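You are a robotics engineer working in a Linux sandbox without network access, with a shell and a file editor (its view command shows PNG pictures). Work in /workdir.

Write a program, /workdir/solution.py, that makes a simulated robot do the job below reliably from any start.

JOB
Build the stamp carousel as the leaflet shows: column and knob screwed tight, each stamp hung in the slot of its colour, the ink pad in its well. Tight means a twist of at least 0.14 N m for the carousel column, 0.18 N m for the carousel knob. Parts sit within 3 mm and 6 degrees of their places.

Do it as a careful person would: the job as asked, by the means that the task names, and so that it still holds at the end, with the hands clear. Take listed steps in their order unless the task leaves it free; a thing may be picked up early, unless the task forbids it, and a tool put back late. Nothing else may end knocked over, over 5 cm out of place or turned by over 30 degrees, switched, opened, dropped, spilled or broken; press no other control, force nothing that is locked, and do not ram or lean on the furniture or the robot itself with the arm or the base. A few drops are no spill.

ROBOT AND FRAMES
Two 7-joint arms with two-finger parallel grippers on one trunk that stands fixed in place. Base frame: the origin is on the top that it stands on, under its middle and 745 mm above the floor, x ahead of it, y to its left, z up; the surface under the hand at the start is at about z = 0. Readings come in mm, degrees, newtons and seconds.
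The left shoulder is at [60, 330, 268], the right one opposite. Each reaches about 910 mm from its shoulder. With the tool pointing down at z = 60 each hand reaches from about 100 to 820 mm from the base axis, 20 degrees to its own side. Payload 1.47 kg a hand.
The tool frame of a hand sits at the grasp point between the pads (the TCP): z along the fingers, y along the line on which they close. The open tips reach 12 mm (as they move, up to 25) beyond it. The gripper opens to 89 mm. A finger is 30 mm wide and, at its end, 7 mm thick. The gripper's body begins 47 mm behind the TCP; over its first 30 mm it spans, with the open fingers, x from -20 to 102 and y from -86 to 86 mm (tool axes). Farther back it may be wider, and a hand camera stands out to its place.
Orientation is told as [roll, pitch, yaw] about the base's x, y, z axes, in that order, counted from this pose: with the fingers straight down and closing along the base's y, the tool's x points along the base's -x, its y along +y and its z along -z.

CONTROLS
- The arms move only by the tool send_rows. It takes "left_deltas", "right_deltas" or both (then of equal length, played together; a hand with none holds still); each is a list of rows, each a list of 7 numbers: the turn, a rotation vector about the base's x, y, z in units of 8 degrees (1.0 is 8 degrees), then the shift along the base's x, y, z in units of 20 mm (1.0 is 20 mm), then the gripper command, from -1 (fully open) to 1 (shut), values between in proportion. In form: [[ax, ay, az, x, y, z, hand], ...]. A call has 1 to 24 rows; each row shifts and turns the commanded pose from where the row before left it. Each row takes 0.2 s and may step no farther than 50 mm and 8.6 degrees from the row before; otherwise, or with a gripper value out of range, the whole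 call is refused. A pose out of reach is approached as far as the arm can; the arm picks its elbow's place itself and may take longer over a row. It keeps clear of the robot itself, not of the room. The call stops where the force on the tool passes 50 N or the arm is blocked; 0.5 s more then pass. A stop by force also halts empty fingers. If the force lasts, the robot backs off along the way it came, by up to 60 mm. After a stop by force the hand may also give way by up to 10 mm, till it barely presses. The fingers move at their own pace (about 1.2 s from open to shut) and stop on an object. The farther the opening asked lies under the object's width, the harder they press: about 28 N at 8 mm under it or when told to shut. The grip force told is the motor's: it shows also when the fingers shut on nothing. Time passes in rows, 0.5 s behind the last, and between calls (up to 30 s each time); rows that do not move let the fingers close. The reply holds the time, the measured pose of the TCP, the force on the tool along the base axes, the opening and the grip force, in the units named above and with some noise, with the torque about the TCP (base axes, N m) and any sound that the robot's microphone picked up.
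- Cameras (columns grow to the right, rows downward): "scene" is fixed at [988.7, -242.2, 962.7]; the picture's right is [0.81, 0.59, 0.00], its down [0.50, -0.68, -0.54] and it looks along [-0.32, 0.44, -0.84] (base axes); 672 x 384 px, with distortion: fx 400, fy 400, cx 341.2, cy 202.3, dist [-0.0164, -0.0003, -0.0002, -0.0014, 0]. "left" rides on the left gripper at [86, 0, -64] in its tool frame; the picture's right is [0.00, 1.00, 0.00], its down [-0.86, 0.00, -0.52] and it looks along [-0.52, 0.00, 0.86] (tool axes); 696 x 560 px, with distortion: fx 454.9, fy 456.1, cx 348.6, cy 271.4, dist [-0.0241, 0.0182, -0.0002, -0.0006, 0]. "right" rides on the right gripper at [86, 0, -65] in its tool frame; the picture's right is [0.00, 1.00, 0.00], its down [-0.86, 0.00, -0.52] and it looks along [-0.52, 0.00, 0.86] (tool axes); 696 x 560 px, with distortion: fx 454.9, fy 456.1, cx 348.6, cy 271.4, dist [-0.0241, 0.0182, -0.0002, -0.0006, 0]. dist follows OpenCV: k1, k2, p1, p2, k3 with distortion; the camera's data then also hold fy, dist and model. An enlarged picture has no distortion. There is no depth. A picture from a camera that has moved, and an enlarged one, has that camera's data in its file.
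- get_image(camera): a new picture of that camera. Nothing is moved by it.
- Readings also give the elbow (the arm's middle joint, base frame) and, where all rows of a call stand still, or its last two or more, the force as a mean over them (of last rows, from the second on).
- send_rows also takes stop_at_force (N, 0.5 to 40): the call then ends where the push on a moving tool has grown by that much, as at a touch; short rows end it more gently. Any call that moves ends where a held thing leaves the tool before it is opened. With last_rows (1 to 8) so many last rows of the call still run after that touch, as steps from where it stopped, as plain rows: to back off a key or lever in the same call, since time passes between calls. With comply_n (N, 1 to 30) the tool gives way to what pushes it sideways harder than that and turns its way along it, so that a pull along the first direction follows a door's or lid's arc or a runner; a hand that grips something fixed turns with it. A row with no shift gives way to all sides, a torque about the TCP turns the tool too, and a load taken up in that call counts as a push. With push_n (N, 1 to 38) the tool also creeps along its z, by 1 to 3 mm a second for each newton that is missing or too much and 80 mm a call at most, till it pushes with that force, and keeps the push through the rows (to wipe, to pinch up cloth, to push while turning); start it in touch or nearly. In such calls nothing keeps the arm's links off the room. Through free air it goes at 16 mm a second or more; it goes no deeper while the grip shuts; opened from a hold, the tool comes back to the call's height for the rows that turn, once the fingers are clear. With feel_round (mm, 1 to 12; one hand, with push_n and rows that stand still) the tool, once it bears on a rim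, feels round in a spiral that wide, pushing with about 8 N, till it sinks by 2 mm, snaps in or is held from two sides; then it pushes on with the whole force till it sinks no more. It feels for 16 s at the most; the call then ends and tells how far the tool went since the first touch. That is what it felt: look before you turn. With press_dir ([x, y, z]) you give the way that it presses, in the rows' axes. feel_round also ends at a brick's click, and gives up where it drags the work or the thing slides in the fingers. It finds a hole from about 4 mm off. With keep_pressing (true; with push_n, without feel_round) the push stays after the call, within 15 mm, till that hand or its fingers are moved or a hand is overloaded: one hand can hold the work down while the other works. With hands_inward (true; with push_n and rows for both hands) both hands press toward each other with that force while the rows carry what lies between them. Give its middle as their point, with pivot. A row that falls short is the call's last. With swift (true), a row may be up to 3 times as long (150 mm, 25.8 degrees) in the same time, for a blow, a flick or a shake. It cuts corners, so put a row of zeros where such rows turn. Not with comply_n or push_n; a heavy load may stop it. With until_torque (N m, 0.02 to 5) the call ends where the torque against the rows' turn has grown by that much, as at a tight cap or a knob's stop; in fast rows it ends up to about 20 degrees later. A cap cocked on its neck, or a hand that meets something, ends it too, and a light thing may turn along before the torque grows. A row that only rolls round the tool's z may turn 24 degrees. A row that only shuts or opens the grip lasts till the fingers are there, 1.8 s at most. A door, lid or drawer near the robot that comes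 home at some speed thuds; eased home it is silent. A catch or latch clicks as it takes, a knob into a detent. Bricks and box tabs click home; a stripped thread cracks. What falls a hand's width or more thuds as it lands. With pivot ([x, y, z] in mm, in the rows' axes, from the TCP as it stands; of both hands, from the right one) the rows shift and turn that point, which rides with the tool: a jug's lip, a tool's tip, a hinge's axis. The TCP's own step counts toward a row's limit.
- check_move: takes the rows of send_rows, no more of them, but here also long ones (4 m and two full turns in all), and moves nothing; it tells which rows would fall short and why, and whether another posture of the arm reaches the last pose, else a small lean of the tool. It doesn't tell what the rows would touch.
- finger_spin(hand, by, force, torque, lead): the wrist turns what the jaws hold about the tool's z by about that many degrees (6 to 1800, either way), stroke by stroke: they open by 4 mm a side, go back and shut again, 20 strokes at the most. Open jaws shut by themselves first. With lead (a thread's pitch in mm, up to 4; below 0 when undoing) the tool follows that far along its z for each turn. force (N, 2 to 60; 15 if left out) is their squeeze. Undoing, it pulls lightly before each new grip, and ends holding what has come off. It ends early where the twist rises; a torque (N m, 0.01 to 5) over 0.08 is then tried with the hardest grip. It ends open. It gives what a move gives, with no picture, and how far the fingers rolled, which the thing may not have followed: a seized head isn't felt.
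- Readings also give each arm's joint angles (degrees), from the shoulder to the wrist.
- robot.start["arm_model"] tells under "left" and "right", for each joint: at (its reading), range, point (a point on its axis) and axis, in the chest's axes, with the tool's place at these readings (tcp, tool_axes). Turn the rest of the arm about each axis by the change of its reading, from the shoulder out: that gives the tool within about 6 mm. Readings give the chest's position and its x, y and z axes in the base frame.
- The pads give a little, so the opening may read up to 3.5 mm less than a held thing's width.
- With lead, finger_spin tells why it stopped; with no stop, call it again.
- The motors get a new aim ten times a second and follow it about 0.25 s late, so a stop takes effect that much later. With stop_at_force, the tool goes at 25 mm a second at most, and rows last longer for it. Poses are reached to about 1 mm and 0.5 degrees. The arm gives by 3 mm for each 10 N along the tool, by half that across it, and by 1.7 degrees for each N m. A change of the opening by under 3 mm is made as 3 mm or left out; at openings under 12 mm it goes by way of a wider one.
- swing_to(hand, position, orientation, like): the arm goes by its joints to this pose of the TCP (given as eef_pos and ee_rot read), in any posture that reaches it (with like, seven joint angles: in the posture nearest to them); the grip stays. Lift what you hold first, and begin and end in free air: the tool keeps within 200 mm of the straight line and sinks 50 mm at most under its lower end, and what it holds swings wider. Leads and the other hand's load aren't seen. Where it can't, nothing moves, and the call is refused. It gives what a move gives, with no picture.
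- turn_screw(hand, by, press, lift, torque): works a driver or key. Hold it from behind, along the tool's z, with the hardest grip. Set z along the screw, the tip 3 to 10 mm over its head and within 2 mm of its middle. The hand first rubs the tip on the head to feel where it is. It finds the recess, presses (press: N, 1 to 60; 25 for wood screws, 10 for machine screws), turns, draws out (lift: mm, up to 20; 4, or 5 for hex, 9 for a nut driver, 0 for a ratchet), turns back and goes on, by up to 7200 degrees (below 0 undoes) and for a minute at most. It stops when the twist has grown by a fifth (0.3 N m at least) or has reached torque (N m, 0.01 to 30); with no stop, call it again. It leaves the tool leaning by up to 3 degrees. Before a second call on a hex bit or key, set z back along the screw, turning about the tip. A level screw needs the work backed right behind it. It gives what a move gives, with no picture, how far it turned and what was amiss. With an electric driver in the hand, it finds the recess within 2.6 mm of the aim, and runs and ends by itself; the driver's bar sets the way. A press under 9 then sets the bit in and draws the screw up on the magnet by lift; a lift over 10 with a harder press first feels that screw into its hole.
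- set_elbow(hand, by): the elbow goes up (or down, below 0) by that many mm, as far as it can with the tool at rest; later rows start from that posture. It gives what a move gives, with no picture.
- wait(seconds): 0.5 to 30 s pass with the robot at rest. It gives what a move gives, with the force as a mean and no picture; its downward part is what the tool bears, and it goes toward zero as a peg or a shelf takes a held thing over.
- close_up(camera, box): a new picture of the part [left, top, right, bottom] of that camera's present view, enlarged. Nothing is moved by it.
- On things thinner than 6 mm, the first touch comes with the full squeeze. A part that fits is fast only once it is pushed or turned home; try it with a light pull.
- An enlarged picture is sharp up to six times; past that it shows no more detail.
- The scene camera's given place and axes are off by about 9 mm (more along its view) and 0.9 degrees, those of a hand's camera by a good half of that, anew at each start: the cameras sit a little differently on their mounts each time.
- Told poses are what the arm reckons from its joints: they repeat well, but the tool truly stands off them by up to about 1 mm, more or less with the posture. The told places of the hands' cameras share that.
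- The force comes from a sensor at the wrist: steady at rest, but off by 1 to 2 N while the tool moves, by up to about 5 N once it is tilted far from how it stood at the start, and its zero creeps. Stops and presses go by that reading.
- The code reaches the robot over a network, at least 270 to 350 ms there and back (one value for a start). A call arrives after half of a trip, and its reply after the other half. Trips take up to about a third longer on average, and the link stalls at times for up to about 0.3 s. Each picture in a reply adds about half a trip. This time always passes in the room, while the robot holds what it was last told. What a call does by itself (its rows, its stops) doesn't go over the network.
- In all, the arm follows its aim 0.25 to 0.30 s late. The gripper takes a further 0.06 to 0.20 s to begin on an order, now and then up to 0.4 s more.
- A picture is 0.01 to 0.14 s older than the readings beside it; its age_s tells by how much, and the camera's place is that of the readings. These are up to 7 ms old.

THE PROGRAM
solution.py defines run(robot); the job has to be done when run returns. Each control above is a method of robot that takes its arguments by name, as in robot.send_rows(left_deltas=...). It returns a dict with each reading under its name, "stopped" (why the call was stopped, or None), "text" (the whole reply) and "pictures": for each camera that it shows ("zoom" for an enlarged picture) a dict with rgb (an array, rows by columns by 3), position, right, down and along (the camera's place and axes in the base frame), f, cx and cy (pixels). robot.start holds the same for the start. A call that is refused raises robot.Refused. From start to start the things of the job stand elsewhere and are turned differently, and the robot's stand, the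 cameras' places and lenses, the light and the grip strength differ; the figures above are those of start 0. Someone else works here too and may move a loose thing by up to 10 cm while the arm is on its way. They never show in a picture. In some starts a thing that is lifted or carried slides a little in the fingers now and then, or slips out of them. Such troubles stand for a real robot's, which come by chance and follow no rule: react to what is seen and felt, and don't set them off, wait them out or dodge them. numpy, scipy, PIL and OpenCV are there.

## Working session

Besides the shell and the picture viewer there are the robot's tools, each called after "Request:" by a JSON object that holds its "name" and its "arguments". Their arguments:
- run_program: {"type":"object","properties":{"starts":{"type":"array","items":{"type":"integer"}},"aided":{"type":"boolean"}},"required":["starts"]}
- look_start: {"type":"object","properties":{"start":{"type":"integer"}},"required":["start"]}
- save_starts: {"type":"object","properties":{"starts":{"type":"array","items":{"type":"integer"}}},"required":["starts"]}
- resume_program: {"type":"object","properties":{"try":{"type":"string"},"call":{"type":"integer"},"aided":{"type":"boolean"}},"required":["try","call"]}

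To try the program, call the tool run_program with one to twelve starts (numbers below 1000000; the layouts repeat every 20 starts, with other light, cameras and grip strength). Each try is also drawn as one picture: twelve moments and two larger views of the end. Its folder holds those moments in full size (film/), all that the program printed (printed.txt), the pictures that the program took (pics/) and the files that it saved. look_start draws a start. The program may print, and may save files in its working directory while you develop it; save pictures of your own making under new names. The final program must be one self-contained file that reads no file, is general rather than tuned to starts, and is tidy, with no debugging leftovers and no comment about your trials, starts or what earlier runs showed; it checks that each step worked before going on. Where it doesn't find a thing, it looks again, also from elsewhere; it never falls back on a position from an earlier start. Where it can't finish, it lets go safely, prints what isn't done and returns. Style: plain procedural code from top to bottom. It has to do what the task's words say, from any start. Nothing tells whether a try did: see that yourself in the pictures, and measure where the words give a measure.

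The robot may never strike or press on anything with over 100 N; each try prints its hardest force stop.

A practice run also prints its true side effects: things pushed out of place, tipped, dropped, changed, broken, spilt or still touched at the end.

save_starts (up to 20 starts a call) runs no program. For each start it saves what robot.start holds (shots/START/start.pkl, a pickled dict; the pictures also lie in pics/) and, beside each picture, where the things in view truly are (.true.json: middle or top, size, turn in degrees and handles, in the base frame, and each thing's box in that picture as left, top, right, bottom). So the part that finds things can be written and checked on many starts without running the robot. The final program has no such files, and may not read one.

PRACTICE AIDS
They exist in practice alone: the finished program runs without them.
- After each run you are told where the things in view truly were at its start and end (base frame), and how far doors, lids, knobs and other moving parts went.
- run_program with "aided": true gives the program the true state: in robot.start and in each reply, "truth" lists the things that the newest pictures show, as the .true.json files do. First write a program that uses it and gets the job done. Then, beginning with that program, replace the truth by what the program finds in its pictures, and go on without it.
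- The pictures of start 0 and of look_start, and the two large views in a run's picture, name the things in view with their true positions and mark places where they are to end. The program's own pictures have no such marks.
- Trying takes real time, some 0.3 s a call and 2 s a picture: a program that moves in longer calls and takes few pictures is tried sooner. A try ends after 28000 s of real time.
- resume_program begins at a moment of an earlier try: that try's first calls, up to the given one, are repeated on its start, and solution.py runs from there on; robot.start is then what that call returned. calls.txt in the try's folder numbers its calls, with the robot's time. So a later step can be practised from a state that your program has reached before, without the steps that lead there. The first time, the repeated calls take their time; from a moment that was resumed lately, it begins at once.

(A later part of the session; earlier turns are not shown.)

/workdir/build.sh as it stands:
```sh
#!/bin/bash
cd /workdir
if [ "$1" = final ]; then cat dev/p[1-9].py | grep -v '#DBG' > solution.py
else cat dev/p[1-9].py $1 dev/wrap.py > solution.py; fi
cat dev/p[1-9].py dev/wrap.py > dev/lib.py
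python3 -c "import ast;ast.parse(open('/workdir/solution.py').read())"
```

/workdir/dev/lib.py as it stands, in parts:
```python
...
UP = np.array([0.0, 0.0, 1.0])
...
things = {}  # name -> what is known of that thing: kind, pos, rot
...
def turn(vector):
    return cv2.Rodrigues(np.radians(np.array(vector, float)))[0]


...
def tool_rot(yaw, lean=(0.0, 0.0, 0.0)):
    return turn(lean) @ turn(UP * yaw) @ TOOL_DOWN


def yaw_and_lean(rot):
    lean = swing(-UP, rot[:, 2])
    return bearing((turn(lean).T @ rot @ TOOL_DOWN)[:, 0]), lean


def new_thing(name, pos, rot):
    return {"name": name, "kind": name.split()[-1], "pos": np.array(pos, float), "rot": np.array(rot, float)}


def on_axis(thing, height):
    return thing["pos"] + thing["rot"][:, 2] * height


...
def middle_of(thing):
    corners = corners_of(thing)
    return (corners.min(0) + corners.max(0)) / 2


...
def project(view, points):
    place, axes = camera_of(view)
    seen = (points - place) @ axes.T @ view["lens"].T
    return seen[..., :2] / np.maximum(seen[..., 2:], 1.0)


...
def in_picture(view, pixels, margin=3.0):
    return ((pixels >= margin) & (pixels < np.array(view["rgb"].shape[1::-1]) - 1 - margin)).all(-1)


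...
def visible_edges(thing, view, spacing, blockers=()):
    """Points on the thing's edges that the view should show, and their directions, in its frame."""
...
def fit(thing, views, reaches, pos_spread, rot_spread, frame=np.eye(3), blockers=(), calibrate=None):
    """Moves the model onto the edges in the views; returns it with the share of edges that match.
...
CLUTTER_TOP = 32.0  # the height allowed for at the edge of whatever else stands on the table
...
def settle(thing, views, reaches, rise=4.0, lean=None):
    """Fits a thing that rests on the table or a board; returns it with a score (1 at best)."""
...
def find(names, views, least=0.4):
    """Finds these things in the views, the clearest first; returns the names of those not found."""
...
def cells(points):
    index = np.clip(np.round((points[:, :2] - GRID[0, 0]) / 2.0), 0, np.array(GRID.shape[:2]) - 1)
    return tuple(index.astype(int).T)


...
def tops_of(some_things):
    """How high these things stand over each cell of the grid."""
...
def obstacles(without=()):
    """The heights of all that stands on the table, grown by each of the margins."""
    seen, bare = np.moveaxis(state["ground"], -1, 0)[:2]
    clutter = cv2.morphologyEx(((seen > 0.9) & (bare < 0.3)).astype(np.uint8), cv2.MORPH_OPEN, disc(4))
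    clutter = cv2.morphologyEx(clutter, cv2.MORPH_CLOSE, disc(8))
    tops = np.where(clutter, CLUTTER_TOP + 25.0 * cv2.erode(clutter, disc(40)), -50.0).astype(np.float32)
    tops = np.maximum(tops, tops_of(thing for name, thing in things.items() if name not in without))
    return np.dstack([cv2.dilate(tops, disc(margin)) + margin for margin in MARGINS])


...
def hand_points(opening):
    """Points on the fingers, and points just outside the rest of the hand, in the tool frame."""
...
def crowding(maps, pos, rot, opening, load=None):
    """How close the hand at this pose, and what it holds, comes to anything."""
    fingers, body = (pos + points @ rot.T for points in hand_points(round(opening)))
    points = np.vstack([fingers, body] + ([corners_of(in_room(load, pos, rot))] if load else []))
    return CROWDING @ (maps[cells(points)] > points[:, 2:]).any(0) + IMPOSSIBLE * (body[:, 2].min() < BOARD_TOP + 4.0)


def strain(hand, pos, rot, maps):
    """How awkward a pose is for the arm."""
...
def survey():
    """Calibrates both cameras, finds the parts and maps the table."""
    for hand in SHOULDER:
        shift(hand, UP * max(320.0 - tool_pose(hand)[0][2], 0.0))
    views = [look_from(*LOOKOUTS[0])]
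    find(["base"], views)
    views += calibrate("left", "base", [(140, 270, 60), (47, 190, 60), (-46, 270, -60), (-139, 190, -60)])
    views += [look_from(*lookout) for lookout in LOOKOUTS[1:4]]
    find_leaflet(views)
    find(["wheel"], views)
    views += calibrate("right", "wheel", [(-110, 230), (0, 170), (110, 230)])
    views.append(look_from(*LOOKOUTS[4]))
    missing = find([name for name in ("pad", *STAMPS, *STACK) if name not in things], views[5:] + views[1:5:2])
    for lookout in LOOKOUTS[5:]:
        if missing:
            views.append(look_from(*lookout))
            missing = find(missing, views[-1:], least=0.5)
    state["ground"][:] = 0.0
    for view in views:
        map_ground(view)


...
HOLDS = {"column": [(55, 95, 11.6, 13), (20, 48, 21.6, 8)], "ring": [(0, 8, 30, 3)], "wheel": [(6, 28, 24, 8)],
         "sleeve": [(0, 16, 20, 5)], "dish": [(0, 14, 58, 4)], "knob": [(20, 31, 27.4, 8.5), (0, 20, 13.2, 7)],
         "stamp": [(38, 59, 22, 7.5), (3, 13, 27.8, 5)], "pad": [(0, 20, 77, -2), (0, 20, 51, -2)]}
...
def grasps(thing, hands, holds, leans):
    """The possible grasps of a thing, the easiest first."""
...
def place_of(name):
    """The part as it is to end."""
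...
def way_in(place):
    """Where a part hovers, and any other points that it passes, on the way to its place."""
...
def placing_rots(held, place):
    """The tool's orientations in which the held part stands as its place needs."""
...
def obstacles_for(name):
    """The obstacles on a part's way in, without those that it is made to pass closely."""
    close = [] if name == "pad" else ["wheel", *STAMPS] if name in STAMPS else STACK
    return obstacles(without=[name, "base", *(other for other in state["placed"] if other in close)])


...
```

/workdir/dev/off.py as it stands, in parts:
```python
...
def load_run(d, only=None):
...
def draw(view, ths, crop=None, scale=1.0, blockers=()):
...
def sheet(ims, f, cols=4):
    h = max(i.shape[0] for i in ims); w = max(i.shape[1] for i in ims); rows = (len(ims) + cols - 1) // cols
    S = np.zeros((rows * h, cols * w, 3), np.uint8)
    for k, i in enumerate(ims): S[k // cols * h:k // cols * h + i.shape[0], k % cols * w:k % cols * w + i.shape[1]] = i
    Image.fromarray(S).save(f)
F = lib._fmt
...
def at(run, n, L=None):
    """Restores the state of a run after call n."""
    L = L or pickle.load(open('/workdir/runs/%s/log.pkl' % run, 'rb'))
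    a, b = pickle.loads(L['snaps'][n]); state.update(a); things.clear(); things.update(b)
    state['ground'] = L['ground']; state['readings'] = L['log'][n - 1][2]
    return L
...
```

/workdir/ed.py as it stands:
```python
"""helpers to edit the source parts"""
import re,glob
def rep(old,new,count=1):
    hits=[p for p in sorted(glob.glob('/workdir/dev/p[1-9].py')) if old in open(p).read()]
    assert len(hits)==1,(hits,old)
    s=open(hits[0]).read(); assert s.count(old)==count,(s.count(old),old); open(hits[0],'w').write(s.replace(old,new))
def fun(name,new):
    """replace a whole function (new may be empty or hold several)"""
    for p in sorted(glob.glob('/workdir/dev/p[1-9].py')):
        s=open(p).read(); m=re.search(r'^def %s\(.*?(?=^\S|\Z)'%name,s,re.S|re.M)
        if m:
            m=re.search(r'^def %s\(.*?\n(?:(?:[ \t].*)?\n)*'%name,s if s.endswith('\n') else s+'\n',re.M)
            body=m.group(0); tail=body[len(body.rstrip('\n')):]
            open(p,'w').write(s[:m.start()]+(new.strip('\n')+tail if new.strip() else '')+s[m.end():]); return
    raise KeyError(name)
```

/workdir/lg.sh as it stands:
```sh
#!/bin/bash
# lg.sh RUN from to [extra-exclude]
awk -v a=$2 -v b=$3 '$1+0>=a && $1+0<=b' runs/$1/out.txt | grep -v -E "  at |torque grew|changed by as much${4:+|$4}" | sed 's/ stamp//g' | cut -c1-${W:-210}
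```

```bash
cd /workdir/dev && cat > t37.py <<'E'
from off import *
run='031_start113'
ns=[172,188,191,219]
L,V,T=load_run('/workdir/runs/'+run, only=ns); ims=[]
for v in V:
    if v['n'] in ns:
        at(run,v['n'],L); t=v['truth']['carousel knob']; th=new_thing('knob',np.array([*t['centre'][:2],31.2]),turn([180,0,0]))
        a,m=fit(th,[v],(3,1.5,.7),(6,6,1e-3),(1e-3,1e-3,1)); b,m2=fit(a,[v],(3,1.5,.7),(6,6,8),(1e-3,1e-3,1))
        print(v['n'],t['centre'],t['size'],F(a),round(m,2),F(b),round(m2,2))
        ims.append(draw(v,[a],(middle_of(a),26,450)))
sheet(ims,'/workdir/v/a.png',4)
run='031_start220'; L=at(run,559)
place=place_of('pad'); maps=obstacles_for('pad'); print(F(place))
for g in grasps(things['pad'],['left'],HOLDS['pad'][:1],(0,-12,12,-20,20,-30,30))[:14]:
    out=[]
    for rot in placing_rots(g['held'],place):
        P=[p-rot@g['held']['pos'] for p in way_in(place)]
        out.append((round(yaw_and_lean(rot)[0]),[round(float(strain('left',p,rot,maps)),1) for p in P],[round(float(crowding(maps,p,rot,89)),1) for p in P]))
    print(g['lean'],round(g['cost'],1),out)
rot=tool_rot(-166); p=place['pos']+UP*29
f,b=(p+x@rot.T for x in hand_points(89)); pts=np.vstack([f,b]); bad=pts[maps[cells(pts)][:,0]>pts[:,2]]; print(len(bad),bad[:5].round(),maps[cells(bad)][:5,0])
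E
python3 t37.py
```

```text
172 [747.0, -171.0, 16.0] [28.0, 28.0, 32.0] <knob [745.4 -174.6 31.2] t180.0>51 y-0.0> 0.76 <knob [744.3 -176.0 36.1] t180.0>48 y-0.0> 0.89Traceback (most recent call last):
  File "/workdir/dev/t37.py", line 7, in <module>
    at(run,v['n'],L); t=v['truth']['carousel knob']; th=new_thing('knob',np.array([*t['centre'][:2],31.2]),turn([180,0,0]))
                        ~~~~~~~~~~^^^^^^^^^^^^^^^^^
KeyError: 'carousel knob'
```

View /workdir/v/a.png

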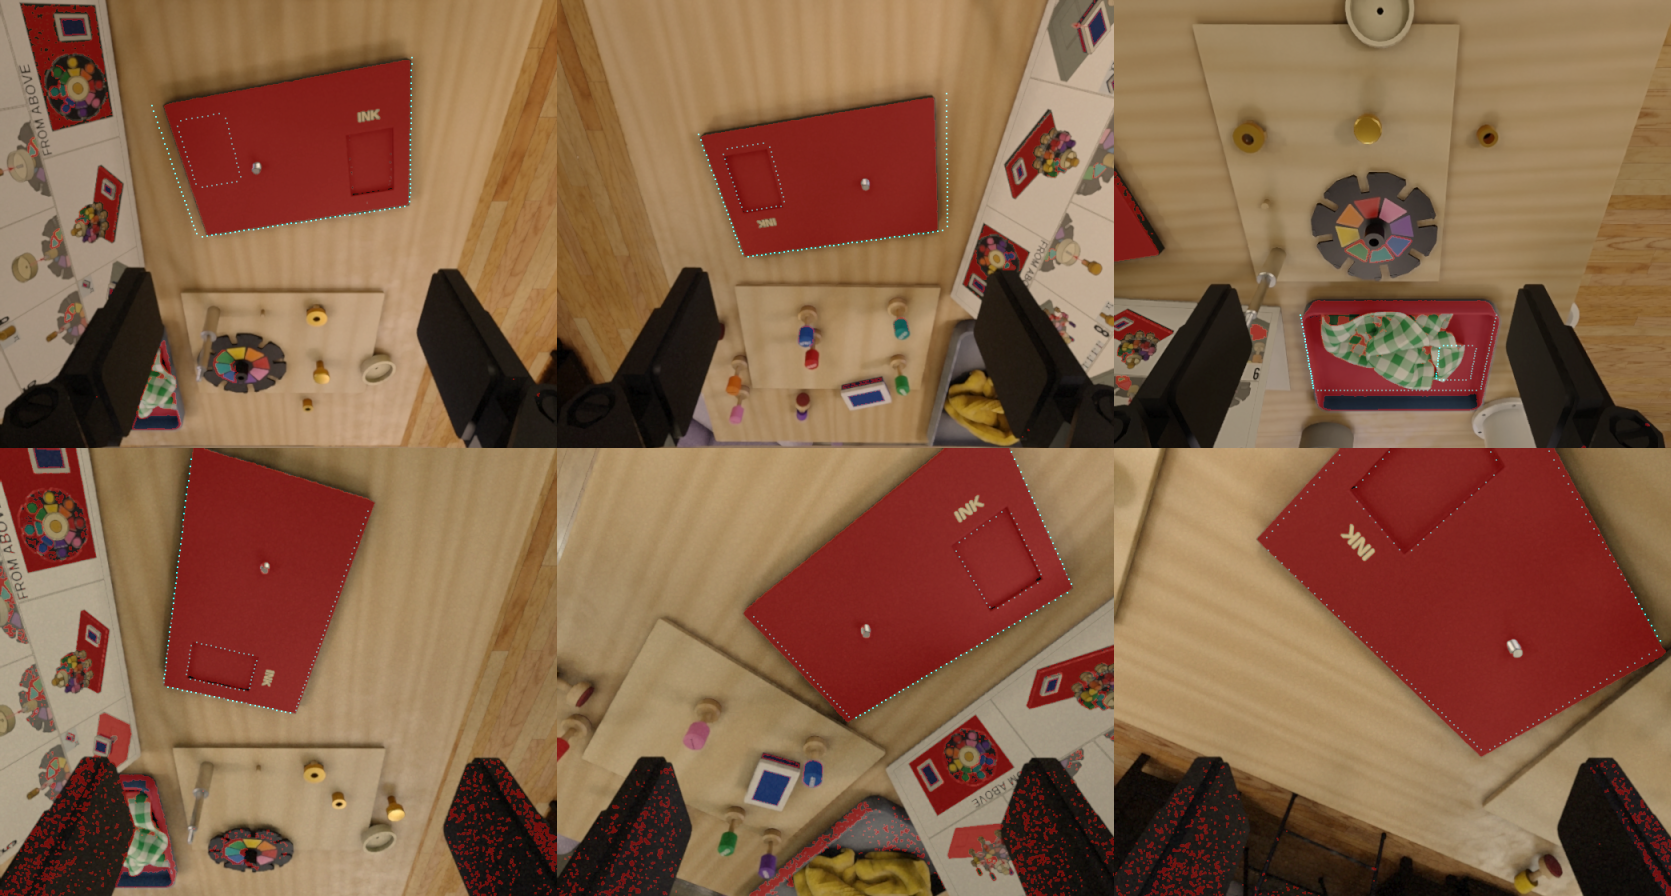

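```bash
cd /workdir && grep -E "calibrated|found <wheel" runs/031_start113/out.txt | head -5 | cut -c1-200; for d in runs/026_start1{01,04,05,08,19} runs/031_*; do echo -n "$(basename $d) "; grep "calibrated right" $d/out.txt | cut -d' ' -f6- | cut -c1-150; done; cd dev; sed -i "s/t=v\['truth'\]\['carousel knob'\]/t=v['truth'].get('carousel knob',T['carousel knob'])/" t37.py; python3 t37.py
```

```text
17 37s calibrated left <base [575.3 267.4 0.0] t0.0>-119 y90.6> 0.98 [-2.8 1.8 9.0 0.3 0.1 0.4] E[0.3 -0.6 0.0] t0 y91.0
23 53s found <wheel [488.3 -189.9 12.1] t5.3>-91 y-3.8> 0.82 E[0.3 2.8 5.1] t6 y-4.0
30 74s calibrated right <wheel [488.6 -193.1 12.1] t5.3>-91 y-3.7> 0.92 [-8.5 -4.3 -7.9 -0.0 0.9 0.1] E[0.5 -0.4 5.1] t6 y-4.0
30 74s found <wheel [488.6 -193.1 12.1] t5.3>-91 y-3.7> 1.00 E[0.5 -0.4 5.1] t6 y-4.0
119 302s found <wheel [487.9 -192.3 7.0] t5.4>-91 y-3.8> 1.00 E[-0.2 0.4 -0.0] t6 y-4.0
026_start101 [483.3 -108.8 8.0] t0.0>-5 y15.0> 0.92 [4.9 -5.7 4.9 -0.3 0.3 0.1] E[-0.7 0.2 0.0] t0 y15.0
026_start104 [490.3 -135.3 8.0] t0.0>44 y-12.9> 0.91 [-1.4 0.4 4.0 -0.5 0.0 -0.1] E[-0.7 -0.3 0.0] t0 y-12.0
026_start105 [490.6 -184.6 7.7] t6.0>-89 y84.8> 0.90 [-5.4 0.3 5.9 0.1 0.2 0.3] E[-1.4 -0.0 -0.3] t6 y84.0
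026_start108 [474.6 -175.7 8.0] t0.0>-27 y-96.8> 0.87 [1.9 -1.8 -8.2 -0.0 -0.1 0.0] E[-0.4 0.3 0.0] t0 y-97.0
026_start119 [480.9 -173.0 11.9] t0.3>-38 y80.5> 0.88 [4.3 6.0 -0.3 -0.1 0.2 0.1] E[-0.0 0.9 3.9] t0 y80.0
031_start102 [472.0 -103.3 8.0] t0.0>-169 y99.9> 0.93 [5.3 0.6 -14.5 -0.2 -0.2 0.1] E[0.0 -0.3 0.0] t0 y100.0
031_start103 [482.1 -193.8 7.2] t5.6>-83 y-149.4> 0.91 [-0.6 -5.8 -9.5 -0.3 0.1 -0.2] E[0.3 -0.1 -0.8] t6 y-149.0
031_start107 [503.2 -152.8 8.0] t0.0>-112 y175.1> 0.88 [-7.4 -0.8 -7.0 0.2 0.1 0.2] E[0.2 0.2 -0.0] t0 y175.0
031_start113 [488.6 -193.1 12.1] t5.3>-91 y-3.7> 0.92 [-8.5 -4.3 -7.9 -0.0 0.9 0.1] E[0.5 -0.4 5.1] t6 y-4.0
031_start117 [472.2 -103.1 8.0] t0.0>-26 y100.1> 0.88 [0.6 4.1 0.7 0.4 -0.2 0.1] E[0.2 -0.1 0.0] t0 y100.0
031_start214 [472.5 -102.8 8.0] t0.0>-137 y99.8> 0.88 [-0.3 2.9 -9.5 -1.0 -0.0 -0.4] E[0.5 0.2 0.0] t0 y100.0
031_start220 [472.0 -103.3 8.0] t0.0>-175 y99.5> 0.89 [1.8 0.4 1.2 -0.7 -0.3 -0.0] E[-0.0 -0.3 0.0] t0 y100.0
031_start232 [555.6 -193.6 6.5] t5.0>-88 y7.2> 0.88 [2.2 7.0 -0.1 -0.0 0.2 0.0] E[-0.3 0.2 -0.5] t5 y7.0
031_start236 [471.6 -102.8 8.0] t0.0>-131 y99.8> 0.89 [2.5 -2.4 10.7 -0.7 -0.3 -0.1] E[-0.4 0.2 0.0] t0 y100.0
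031_start251 [477.3 -180.6 8.0] t0.0>-134 y-61.3> 0.89 [-2.7 0.0 0.5 -0.3 -0.1 -0.1] E[0.3 0.4 0.0] t0 y-62.0
172 [747.0, -171.0, 16.0] [28.0, 28.0, 32.0] <knob [745.4 -174.6 31.2] t180.0>51 y-0.0> 0.76 <knob [744.3 -176.0 36.1] t180.0>48 y-0.0> 0.89
188 [747.0, -171.0, 16.0] [28.0, 28.0, 32.0] <knob [745.0 -171.9 31.2] t180.0>93 y0.0> 0.68 <knob [746.0 -171.5 38.5] t180.0>-119 y0.0> 0.91
191 [747.0, -171.0, 16.0] [28.0, 28.0, 32.0] <knob [744.8 -169.9 31.2] t180.0>-36 y-0.0> 0.71 <knob [742.8 -168.4 37.4] t180.0>-43 y-0.0> 0.91
219 [757.0, -172.0, 16.0] [28.0, 28.0, 32.0] <knob [755.6 -173.3 31.2] t180.0>-176 y0.0> 0.65 <knob [756.5 -172.6 38.5] t180.0>-150 y0.0> 0.93
<pad [626.7 201.1 12.0] t0.0>59 y13.6>
0 0.6 [(14, [1.4, 1.4], [105.3, 105.3]), (-166, [0.0, 0.0], [0.2, 105.3])]
-12 1.1 [(14, [1.6, 1.9], [105.3, 105.3]), (-166, [0.0, 0.0], [0.2, 105.3])]
-20 1.4 [(14, [2.2, 100.0], [105.3, 105.3]), (-166, [0.4, 1.0], [0.2, 105.3])]
12 2.7 [(14, [1.6, 1.6], [0.2, 105.3]), (-166, [0.5, 0.8], [0.2, 105.3])]
-12 7.4 [(-166, [0.0, 0.0], [0.2, 105.3]), (14, [1.6, 1.9], [105.3, 105.3])]
0 8.2 [(-166, [0.0, 0.0], [0.2, 105.3]), (14, [1.4, 1.4], [105.3, 105.3])]
12 9.8 [(-166, [0.5, 0.8], [0.2, 105.3]), (14, [1.6, 1.6], [0.2, 105.3])]
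20 10.5 [(-166, [1.5, 100.0], [5.3, 105.3]), (14, [2.1, 2.7], [0.2, 105.3])]
7 [[623. 151.  33.]
 [623. 151.  29.]
 [628. 152.  29.]
 [624. 147.  33.]
 [624. 147.  29.]] [34. 34. 34. 34. 34.]
```

View /workdir/v/a.png

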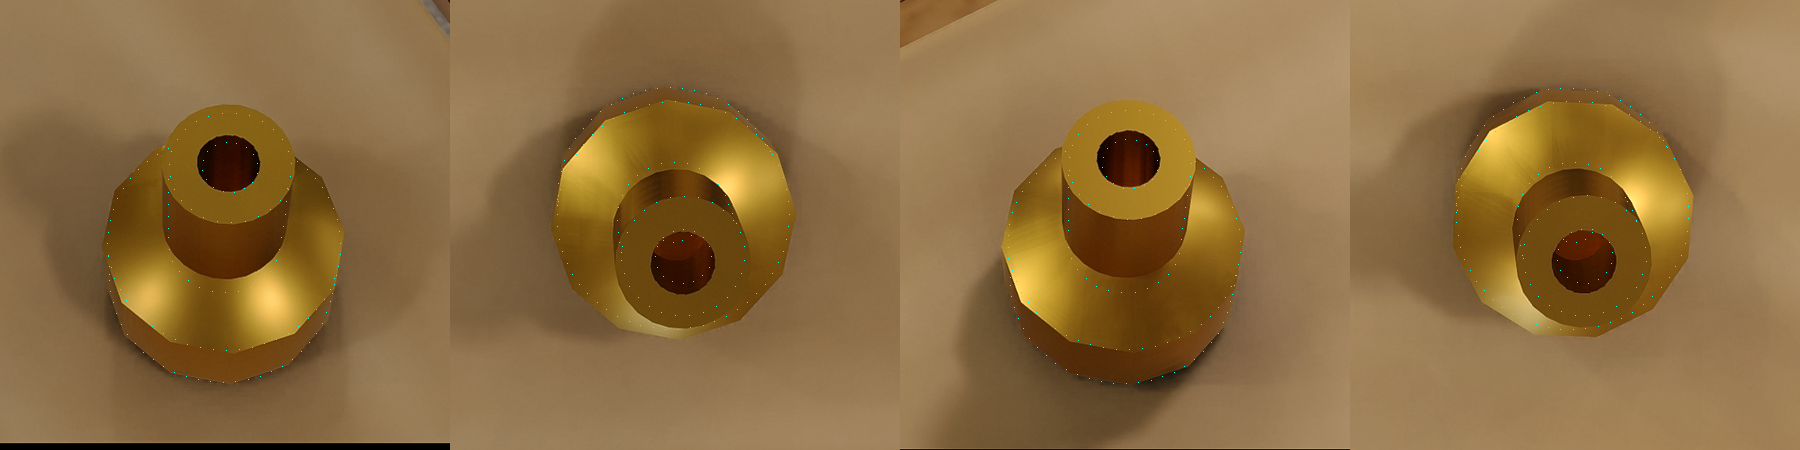

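```bash
cd /workdir/dev && cat > t38.py <<'E'
from off import *
for d in sorted(glob.glob('/workdir/runs/031_*'))+['/workdir/runs/026_start%d'%s for s in(101,104,105,108,119)]:
    run=os.path.basename(d)
    L,V,T=load_run(d, only=list(range(1,37))); V=[v for v in V if v['n']<37 and not v['zoom']][:12]
    n=max(v['n'] for v in V if v['hand']=='right'); at(run,n-1,L)
    R=[v for v in V if v['hand']=='right' and v['n']<=n]; out=[]
    for v in R:
        b,m=fit(things['base'],[v],(8,4,2,1),(1,1,8),(1e-3,1e-3,.3)); 
        k=len(visible_edges(b,v,1.3)[0])
        out.append('n%d m%.2f dz%.1f'%(k,m,b['pos'][2]) if k>20 else '-')
    Lf=[v for v in V if v['hand']=='left' and v['n']<n][-1]
    w,sc=settle(things['wheel'],[Lf],(3,1.5,.7),8)
    print(run,'wheel err %.1f'%(on_axis(things['wheel'],14)[2]-T['slotted wheel']['centre'][2]),out,'left only %.1f'%(on_axis(w,14)[2]-T['slotted wheel']['centre'][2]))
E
python3 t38.py
```

```text
031_start102 wheel err 0.0 ['n58 m1.00 dz1.7', '-', '-', 'n131 m1.00 dz2.9'] left only 1.5
031_start103 wheel err -0.8 ['n71 m0.96 dz1.5', '-', '-', 'n88 m0.99 dz2.1'] left only 0.8
031_start107 wheel err -0.0 ['n88 m0.89 dz-0.8', '-', '-', 'n94 m0.95 dz-1.0'] left only 0.8
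031_start113 wheel err 5.1 ['n24 m1.00 dz5.2', '-', '-', 'n72 m1.00 dz4.9'] left only 2.6
031_start117 wheel err 0.0 ['n48 m1.00 dz0.6', '-', '-', 'n97 m0.86 dz0.6'] left only 1.3
031_start214 wheel err 0.0 ['n84 m0.95 dz0.5', '-', '-', 'n164 m0.98 dz1.8'] left only 1.2
031_start220 wheel err 0.0 ['n61 m0.82 dz-0.2', '-', '-', 'n132 m1.00 dz1.3'] left only 1.8
031_start232 wheel err -0.5 ['n61 m0.98 dz-1.0', '-', '-', 'n103 m0.97 dz-2.7'] left only -0.1
031_start236 wheel err 0.0 ['n97 m1.00 dz0.5', '-', '-', 'n123 m0.98 dz0.7'] left only 0.7
031_start251 wheel err 0.0 ['n87 m1.00 dz2.1', '-', '-', 'n132 m0.98 dz2.1'] left only 0.6
026_start101 wheel err 0.0 ['n111 m0.95 dz1.6', '-', '-', 'n86 m0.95 dz1.9'] left only 1.3
026_start104 wheel err 0.0 ['n124 m0.98 dz0.1', '-', '-', 'n144 m0.97 dz0.5'] left only 1.3
026_start105 wheel err -0.3 ['n70 m0.79 dz1.4', '-', '-', 'n78 m0.56 dz7.0'] left only 1.1
026_start108 wheel err 0.0 ['n64 m0.78 dz0.5', '-', '-', 'n164 m0.95 dz-1.1'] left only 0.6
026_start119 wheel err 3.9 ['n88 m0.97 dz6.2', '-', '-', 'n106 m0.97 dz6.5'] left only 1.7
```

```bash
cd /workdir && python3 - <<'E'
from ed import *
rep('''    find(["wheel"], views)
''','''    find(["wheel"], views[-1:])
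''')
rep('''    tops = np.where(clutter, CLUTTER_TOP''','''    clutter &= tops_of(thing for name, thing in things.items() if name == "base") < 0.0
    tops = np.where(clutter, CLUTTER_TOP''')
E
./build.sh; n=$(grep "plan pad" runs/031_start251/out.txt | head -1 | cut -d' ' -f1); W=200 ./lg.sh 031_start251 $n $((n+36)) "found <(wheel|base)" | head -30; echo; W=200 ./lg.sh 025_start11 398 450 | head -32; W=170 ./lg.sh 031_start251 0 700 | grep -B8 -A6 "pink is not seen"
```

```text
576 1229s in place? <orange [592.8 245.3 43.6] t0.1>103 y148.2> 0.98 0.57 2.04 [1.6 -1.0 0.9] E[0.8 -0.7 0.6] t0 y-102.0
576 1229s found <orange [592.8 245.3 43.6] t0.1>103 y148.2> 1.00 E[0.8 -0.7 0.6] t0 y-102.0
576 1229s plan pad relay left [0 20 51 -2] -25 7.19 [659.5 707.0 36.5] [11.19 [-4.9 -26.0 0.0]]
580 1241s seen <pad [669.2 704.3 4.8] t9.7>103 y98.9> 0.72 was <pad [670.6 703.3 4.3] t9.6>98 y99.1> E[-0.2 1.0 0.6] t10 y-81.0
580 1241s found <pad [669.2 704.3 4.8] t9.7>103 y98.9> 1.00 E[-0.2 1.0 0.6] t10 y-81.0
583 1249s gripped pad 0.00 50.80 27.30
585 1252s rest <pad [454.0 614.0 0.0] t0.0>-140 y-50.0> 5.93 [-140.00 [-16.0 19.3 0.0]]
586 1257s    >> send_rows heard: thud | stopped in row 20 (left hand): the held thing left the tool; the commanded pose is now the measured one
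586 1257s TROUBLE stopped in row 20 (left hand): the held thing left the tool; the commanded pose is now the measured one
590 1262s doubt <pad [531.7 650.3 10.5] t13.8>-71 y4.2> [<pad [530.7 642.8 5.1] t6.6>-73 y-1.5> 0.03] E[-29.5 -35.9 -11.8] t80 y99.0
590 1262s not found [[pad [None 0.00]]]
590 1262s not found [[pad [None 0.00]]]
592 1268s doubt <pad [531.7 650.3 10.5] t13.8>-71 y4.2> [<pad [532.1 646.3 7.7] t9.7>-44 y8.9> -0.03] E[-29.5 -35.9 -11.8] t80 y99.0
592 1268s found <pad [555.1 689.7 32.2] t80.2>-37 y-82.2> 0.81 E[1.1 -0.1 1.9] t80 y99.0
592 1268s TROUBLE the hands cannot get at the pad
596 1277s not found [[pad [None 0.00]]]
596 1277s not found [[pad [None 0.00]]]
598 1282s not found [[pad [None 0.00]]]
598 1282s not found [[pad [None 0.00]]]
600 1287s not found [[pad [None 0.00]]]
600 1287s not found [[pad [None 0.00]]]
602 1291s found <pad [554.5 690.8 30.5] t80.4>-37 y-82.6> 0.86 E[0.4 0.9 0.2] t80 y99.0
602 1291s TROUBLE the hands cannot get at the pad
606 1298s not found [[pad [None 0.00]]]
606 1298s not found [[pad [None 0.00]]]
608 1303s not found [[pad [None 0.00]]]
608 1303s not found [[pad [None 0.00]]]
610 1308s not found [[pad [None 0.00]]]
610 1308s not found [[pad [None 0.00]]]
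612 1312s found <pad [554.5 690.8 30.1] t80.3>-37 y-82.0> 0.86 E[0.4 0.9 -0.2] t80 y99.0

398 985s lowered 7.54 1.54 [-1.1 0.2 0.5] E[1.1 -1.3 1.5] t0 y-56.0
402 990s in place? <dish [641.0 215.8 122.5] t0.1>-167 y-166.6> 0.98 0.89 1.67 [0.7 -0.1 1.5] E[1.0 -1.2 1.5] t0 y-56.0
402 990s found <dish [640.3 215.9 122.5] t0.0>-120 y-166.6> 1.00 E[0.3 -1.1 1.5] t0 y-56.0
402 990s plan pad relay left [0 20 77 -2] 0 0.47 [496.9 370.1 39.5] [-120.50 [0.0 -0.0 0.0]]
405 998s seen <pad [501.7 378.2 25.8] t88.2>-120 y-119.4> 0.71 was <pad [502.0 378.8 25.9] t90.0>-121 y-30.5> E[0.6 -0.4 1.2] t87 y60.0
405 998s found <pad [501.7 378.2 25.8] t88.2>-120 y-119.4> 1.00 E[0.6 -0.4 1.2] t87 y60.0
408 1006s gripped pad 0.00 76.80 27.70
410 1009s rest <pad [599.7 365.6 25.5] t90.0>140 y50.2> 20.18 [140.00 [-1.1 -1.3 0.0]]
412 1014s held <pad [9.6 0.7 14.4] t91.6>180 y-176.4> 0.91 was <pad [10.1 0.2 14.1] t91.7>180 y-177.6> E[-1.1 -0.6 0.1] t89 y-35.0
414 1020s touch 26.90 <pad [600.4 365.8 26.1] t89.9>140 y66.1> [-1.2 0.1 0.7]
417 1025s plan pad relay left [0 20 77 -2] -35 2.51 [586.7 377.2 37.3] [-39.91 [-22.4 -26.9 0.0]]
420 1037s doubt <pad [600.4 365.8 26.1] t89.9>140 y66.1> [<pad [601.8 364.9 25.7] t90.0>139 y-131.3> 0.21] E[-1.2 0.2 1.1] t87 y-39.0
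420 1037s not found [[pad [None 0.00]]]
421 1037s seen <pad [602.4 364.7 25.5] t90.0>140 y50.1> 0.23 was <pad [600.4 365.8 26.1] t89.9>140 y66.1> E[0.7 -0.9 0.5] t87 y-39.0
421 1037s not found [[pad [None 0.00]]]
423 1043s not found [[pad [<pad [318.1 3.6 6.4] t8.3>-62 y-102.1> 0.23]]]
423 1043s not found [[pad [<pad [318.1 3.6 6.4] t8.3>-62 y-102.1> 0.23]]]
425 1050s not found [[pad [None 0.00]]]
425 1050s not found [[pad [<pad [318.1 3.6 6.4] t8.3>-62 y-102.1> 0.23]]]
427 1055s not found [[pad [<pad [585.5 382.2 34.8] t90.0>-53 y-143.5> 0.28]]]
427 1055s not found [[pad [<pad [318.1 3.6 6.4] t8.3>-62 y-102.1> 0.23]]]
429 1062s not found [[pad [<pad [311.6 -235.4 37.3] t180.0>165 y90.3> 0.23]]]
429 1062s not found [[pad [<pad [311.6 -235.4 37.3] t180.0>165 y90.3> 0.23]]]
431 1069s not found [[pad [None 0.00]]]
431 1069s not found [[pad [<pad [311.6 -235.4 37.3] t180.0>165 y90.3> 0.23]]]
433 1077s not found [[pad [None 0.00]]]
433 1077s not found [[pad [<pad [311.6 -235.4 37.3] t180.0>165 y90.3> 0.23]]]
435 1082s not found [[pad [None 0.00]]]
435 1082s not found [[pad [None 0.00]]]
437 1088s doubt <pad [600.4 365.8 26.1] t89.9>140 y66.1> [<pad [600.3 362.6 25.5] t90.0>140 y-129.9> 0.23] E[-1.2 0.2 1.1] t87 y-39.0
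437 1088s not found [[pad [None 0.00]]]
437 1088s not found [[pad [None 0.00]]]
404 882s held <pink [0.9 1.2 66.2] t179.7>172 y101.9> 0.83 was <pink [0.7 0.8 66.7] t179.8>-90 y101.9> E[0.4 -0.2 -0.3] t0 y-124.0
404 882s wheel <wheel [640.1 216.5 76.0] t0.3>-23 y-166.0> 0.25 E[0.2 -0.5 -0.0] t0 y-166.0
407 891s slid 0.00 <pink [670.7 266.1 54.2] t0.3>92 y-43.8> <pink [670.2 266.0 43.0] t0.0>0 y58.5>
408 892s hung 0.00 <pink [670.7 266.6 43.0] t0.3>92 y-43.8> <pink [670.4 265.9 43.0] t0.0>0 y58.2> [-0.1 -0.4 0.8]
412 897s in place? <pink [668.6 267.9 43.6] t0.2>45 y58.2> 0.90 0.79 2.82 [-1.8 2.1 0.5] E[0.7 -0.0 0.6] t0 y-122.0
414 900s in place? <pink [667.7 267.5 43.6] t0.6>-4 y58.4> 0.93 0.89 3.26 [-2.7 1.7 0.6] E[-0.0 -0.5 0.6] t0 y-122.0
416 905s in place? <pink [668.4 267.8 41.9] t1.7>-5 y58.3> 0.59 0.76 3.03 [-2.0 1.9 -1.1] E[1.3 -0.3 -1.1] t0 y-122.0
419 912s in place? <pink [667.7 268.3 43.5] t0.3>-132 y58.2> 1.00 0.83 3.70 [-2.8 2.4 0.5] E[-0.5 0.1 0.5] t0 y-122.0
419 912s TROUBLE the pink is not seen in its place
423 919s slots <wheel [640.6 216.5 76.0] t0.1>137 y-163.5> 0.96 0.53 E[0.6 -0.5 -0.0] t0 y-163.0
423 919s found <wheel [640.6 216.5 76.0] t0.1>137 y-163.5> 1.00 E[0.6 -0.5 -0.0] t0 y-163.0
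425 921s in place? <pink [667.7 268.0 43.5] t0.5>-54 y61.7> 0.95 0.88 1.01 [-0.6 0.6 0.6] E[-0.1 -0.2 0.5] t0 y-122.0
425 921s found <pink [667.7 268.0 43.5] t0.5>-54 y61.7> 1.00 E[-0.1 -0.2 0.5] t0 y-122.0
425 921s plan purple direct left [38 59 22 7.50] 0 0.00 [588.0 599.1 74.0] [-150.00 [-0.0 0.0 0.0]]
428 925s seen <purple [587.5 598.8 8.0] t0.0>41 y-2.8> 1.08 was <purple [588.0 599.1 8.0] t0.0>75 y-2.8> E[0.5 -0.2 -0.0] t0 y-50.0
```

```bash
cd /workdir/dev && cat > t39.py <<'E'
from off import *
ims=[]
for run,ns in (('031_start251',(590,592,596,598,600,602)),('025_start11',(404,405,420,421,423,425,437)),('025_start1',(296,297,298,302,304))):
    L,V,T=load_run('/workdir/runs/'+run, only=list(ns))
    for v in V:
        if v['n'] in ns:
            at(run,v['n'],L); th=things['pad']
            t=next((tr for i in range(v['n']-1,len(L['log'])) for tr in (L['log'][i][3] or []) if 'pad tin' in tr['name']))
            c=np.array(t['centre'])
            if in_picture(v,project(v,c)): 
                im=draw(v,[],(c,62,300)); cv2.putText(im,str(v['n']),(5,20),0,.6,(255,255,255)); ims.append(im)
sheet(ims,'/workdir/v/a.png',6)
E
python3 t39.py
```

```text
(no output)
```

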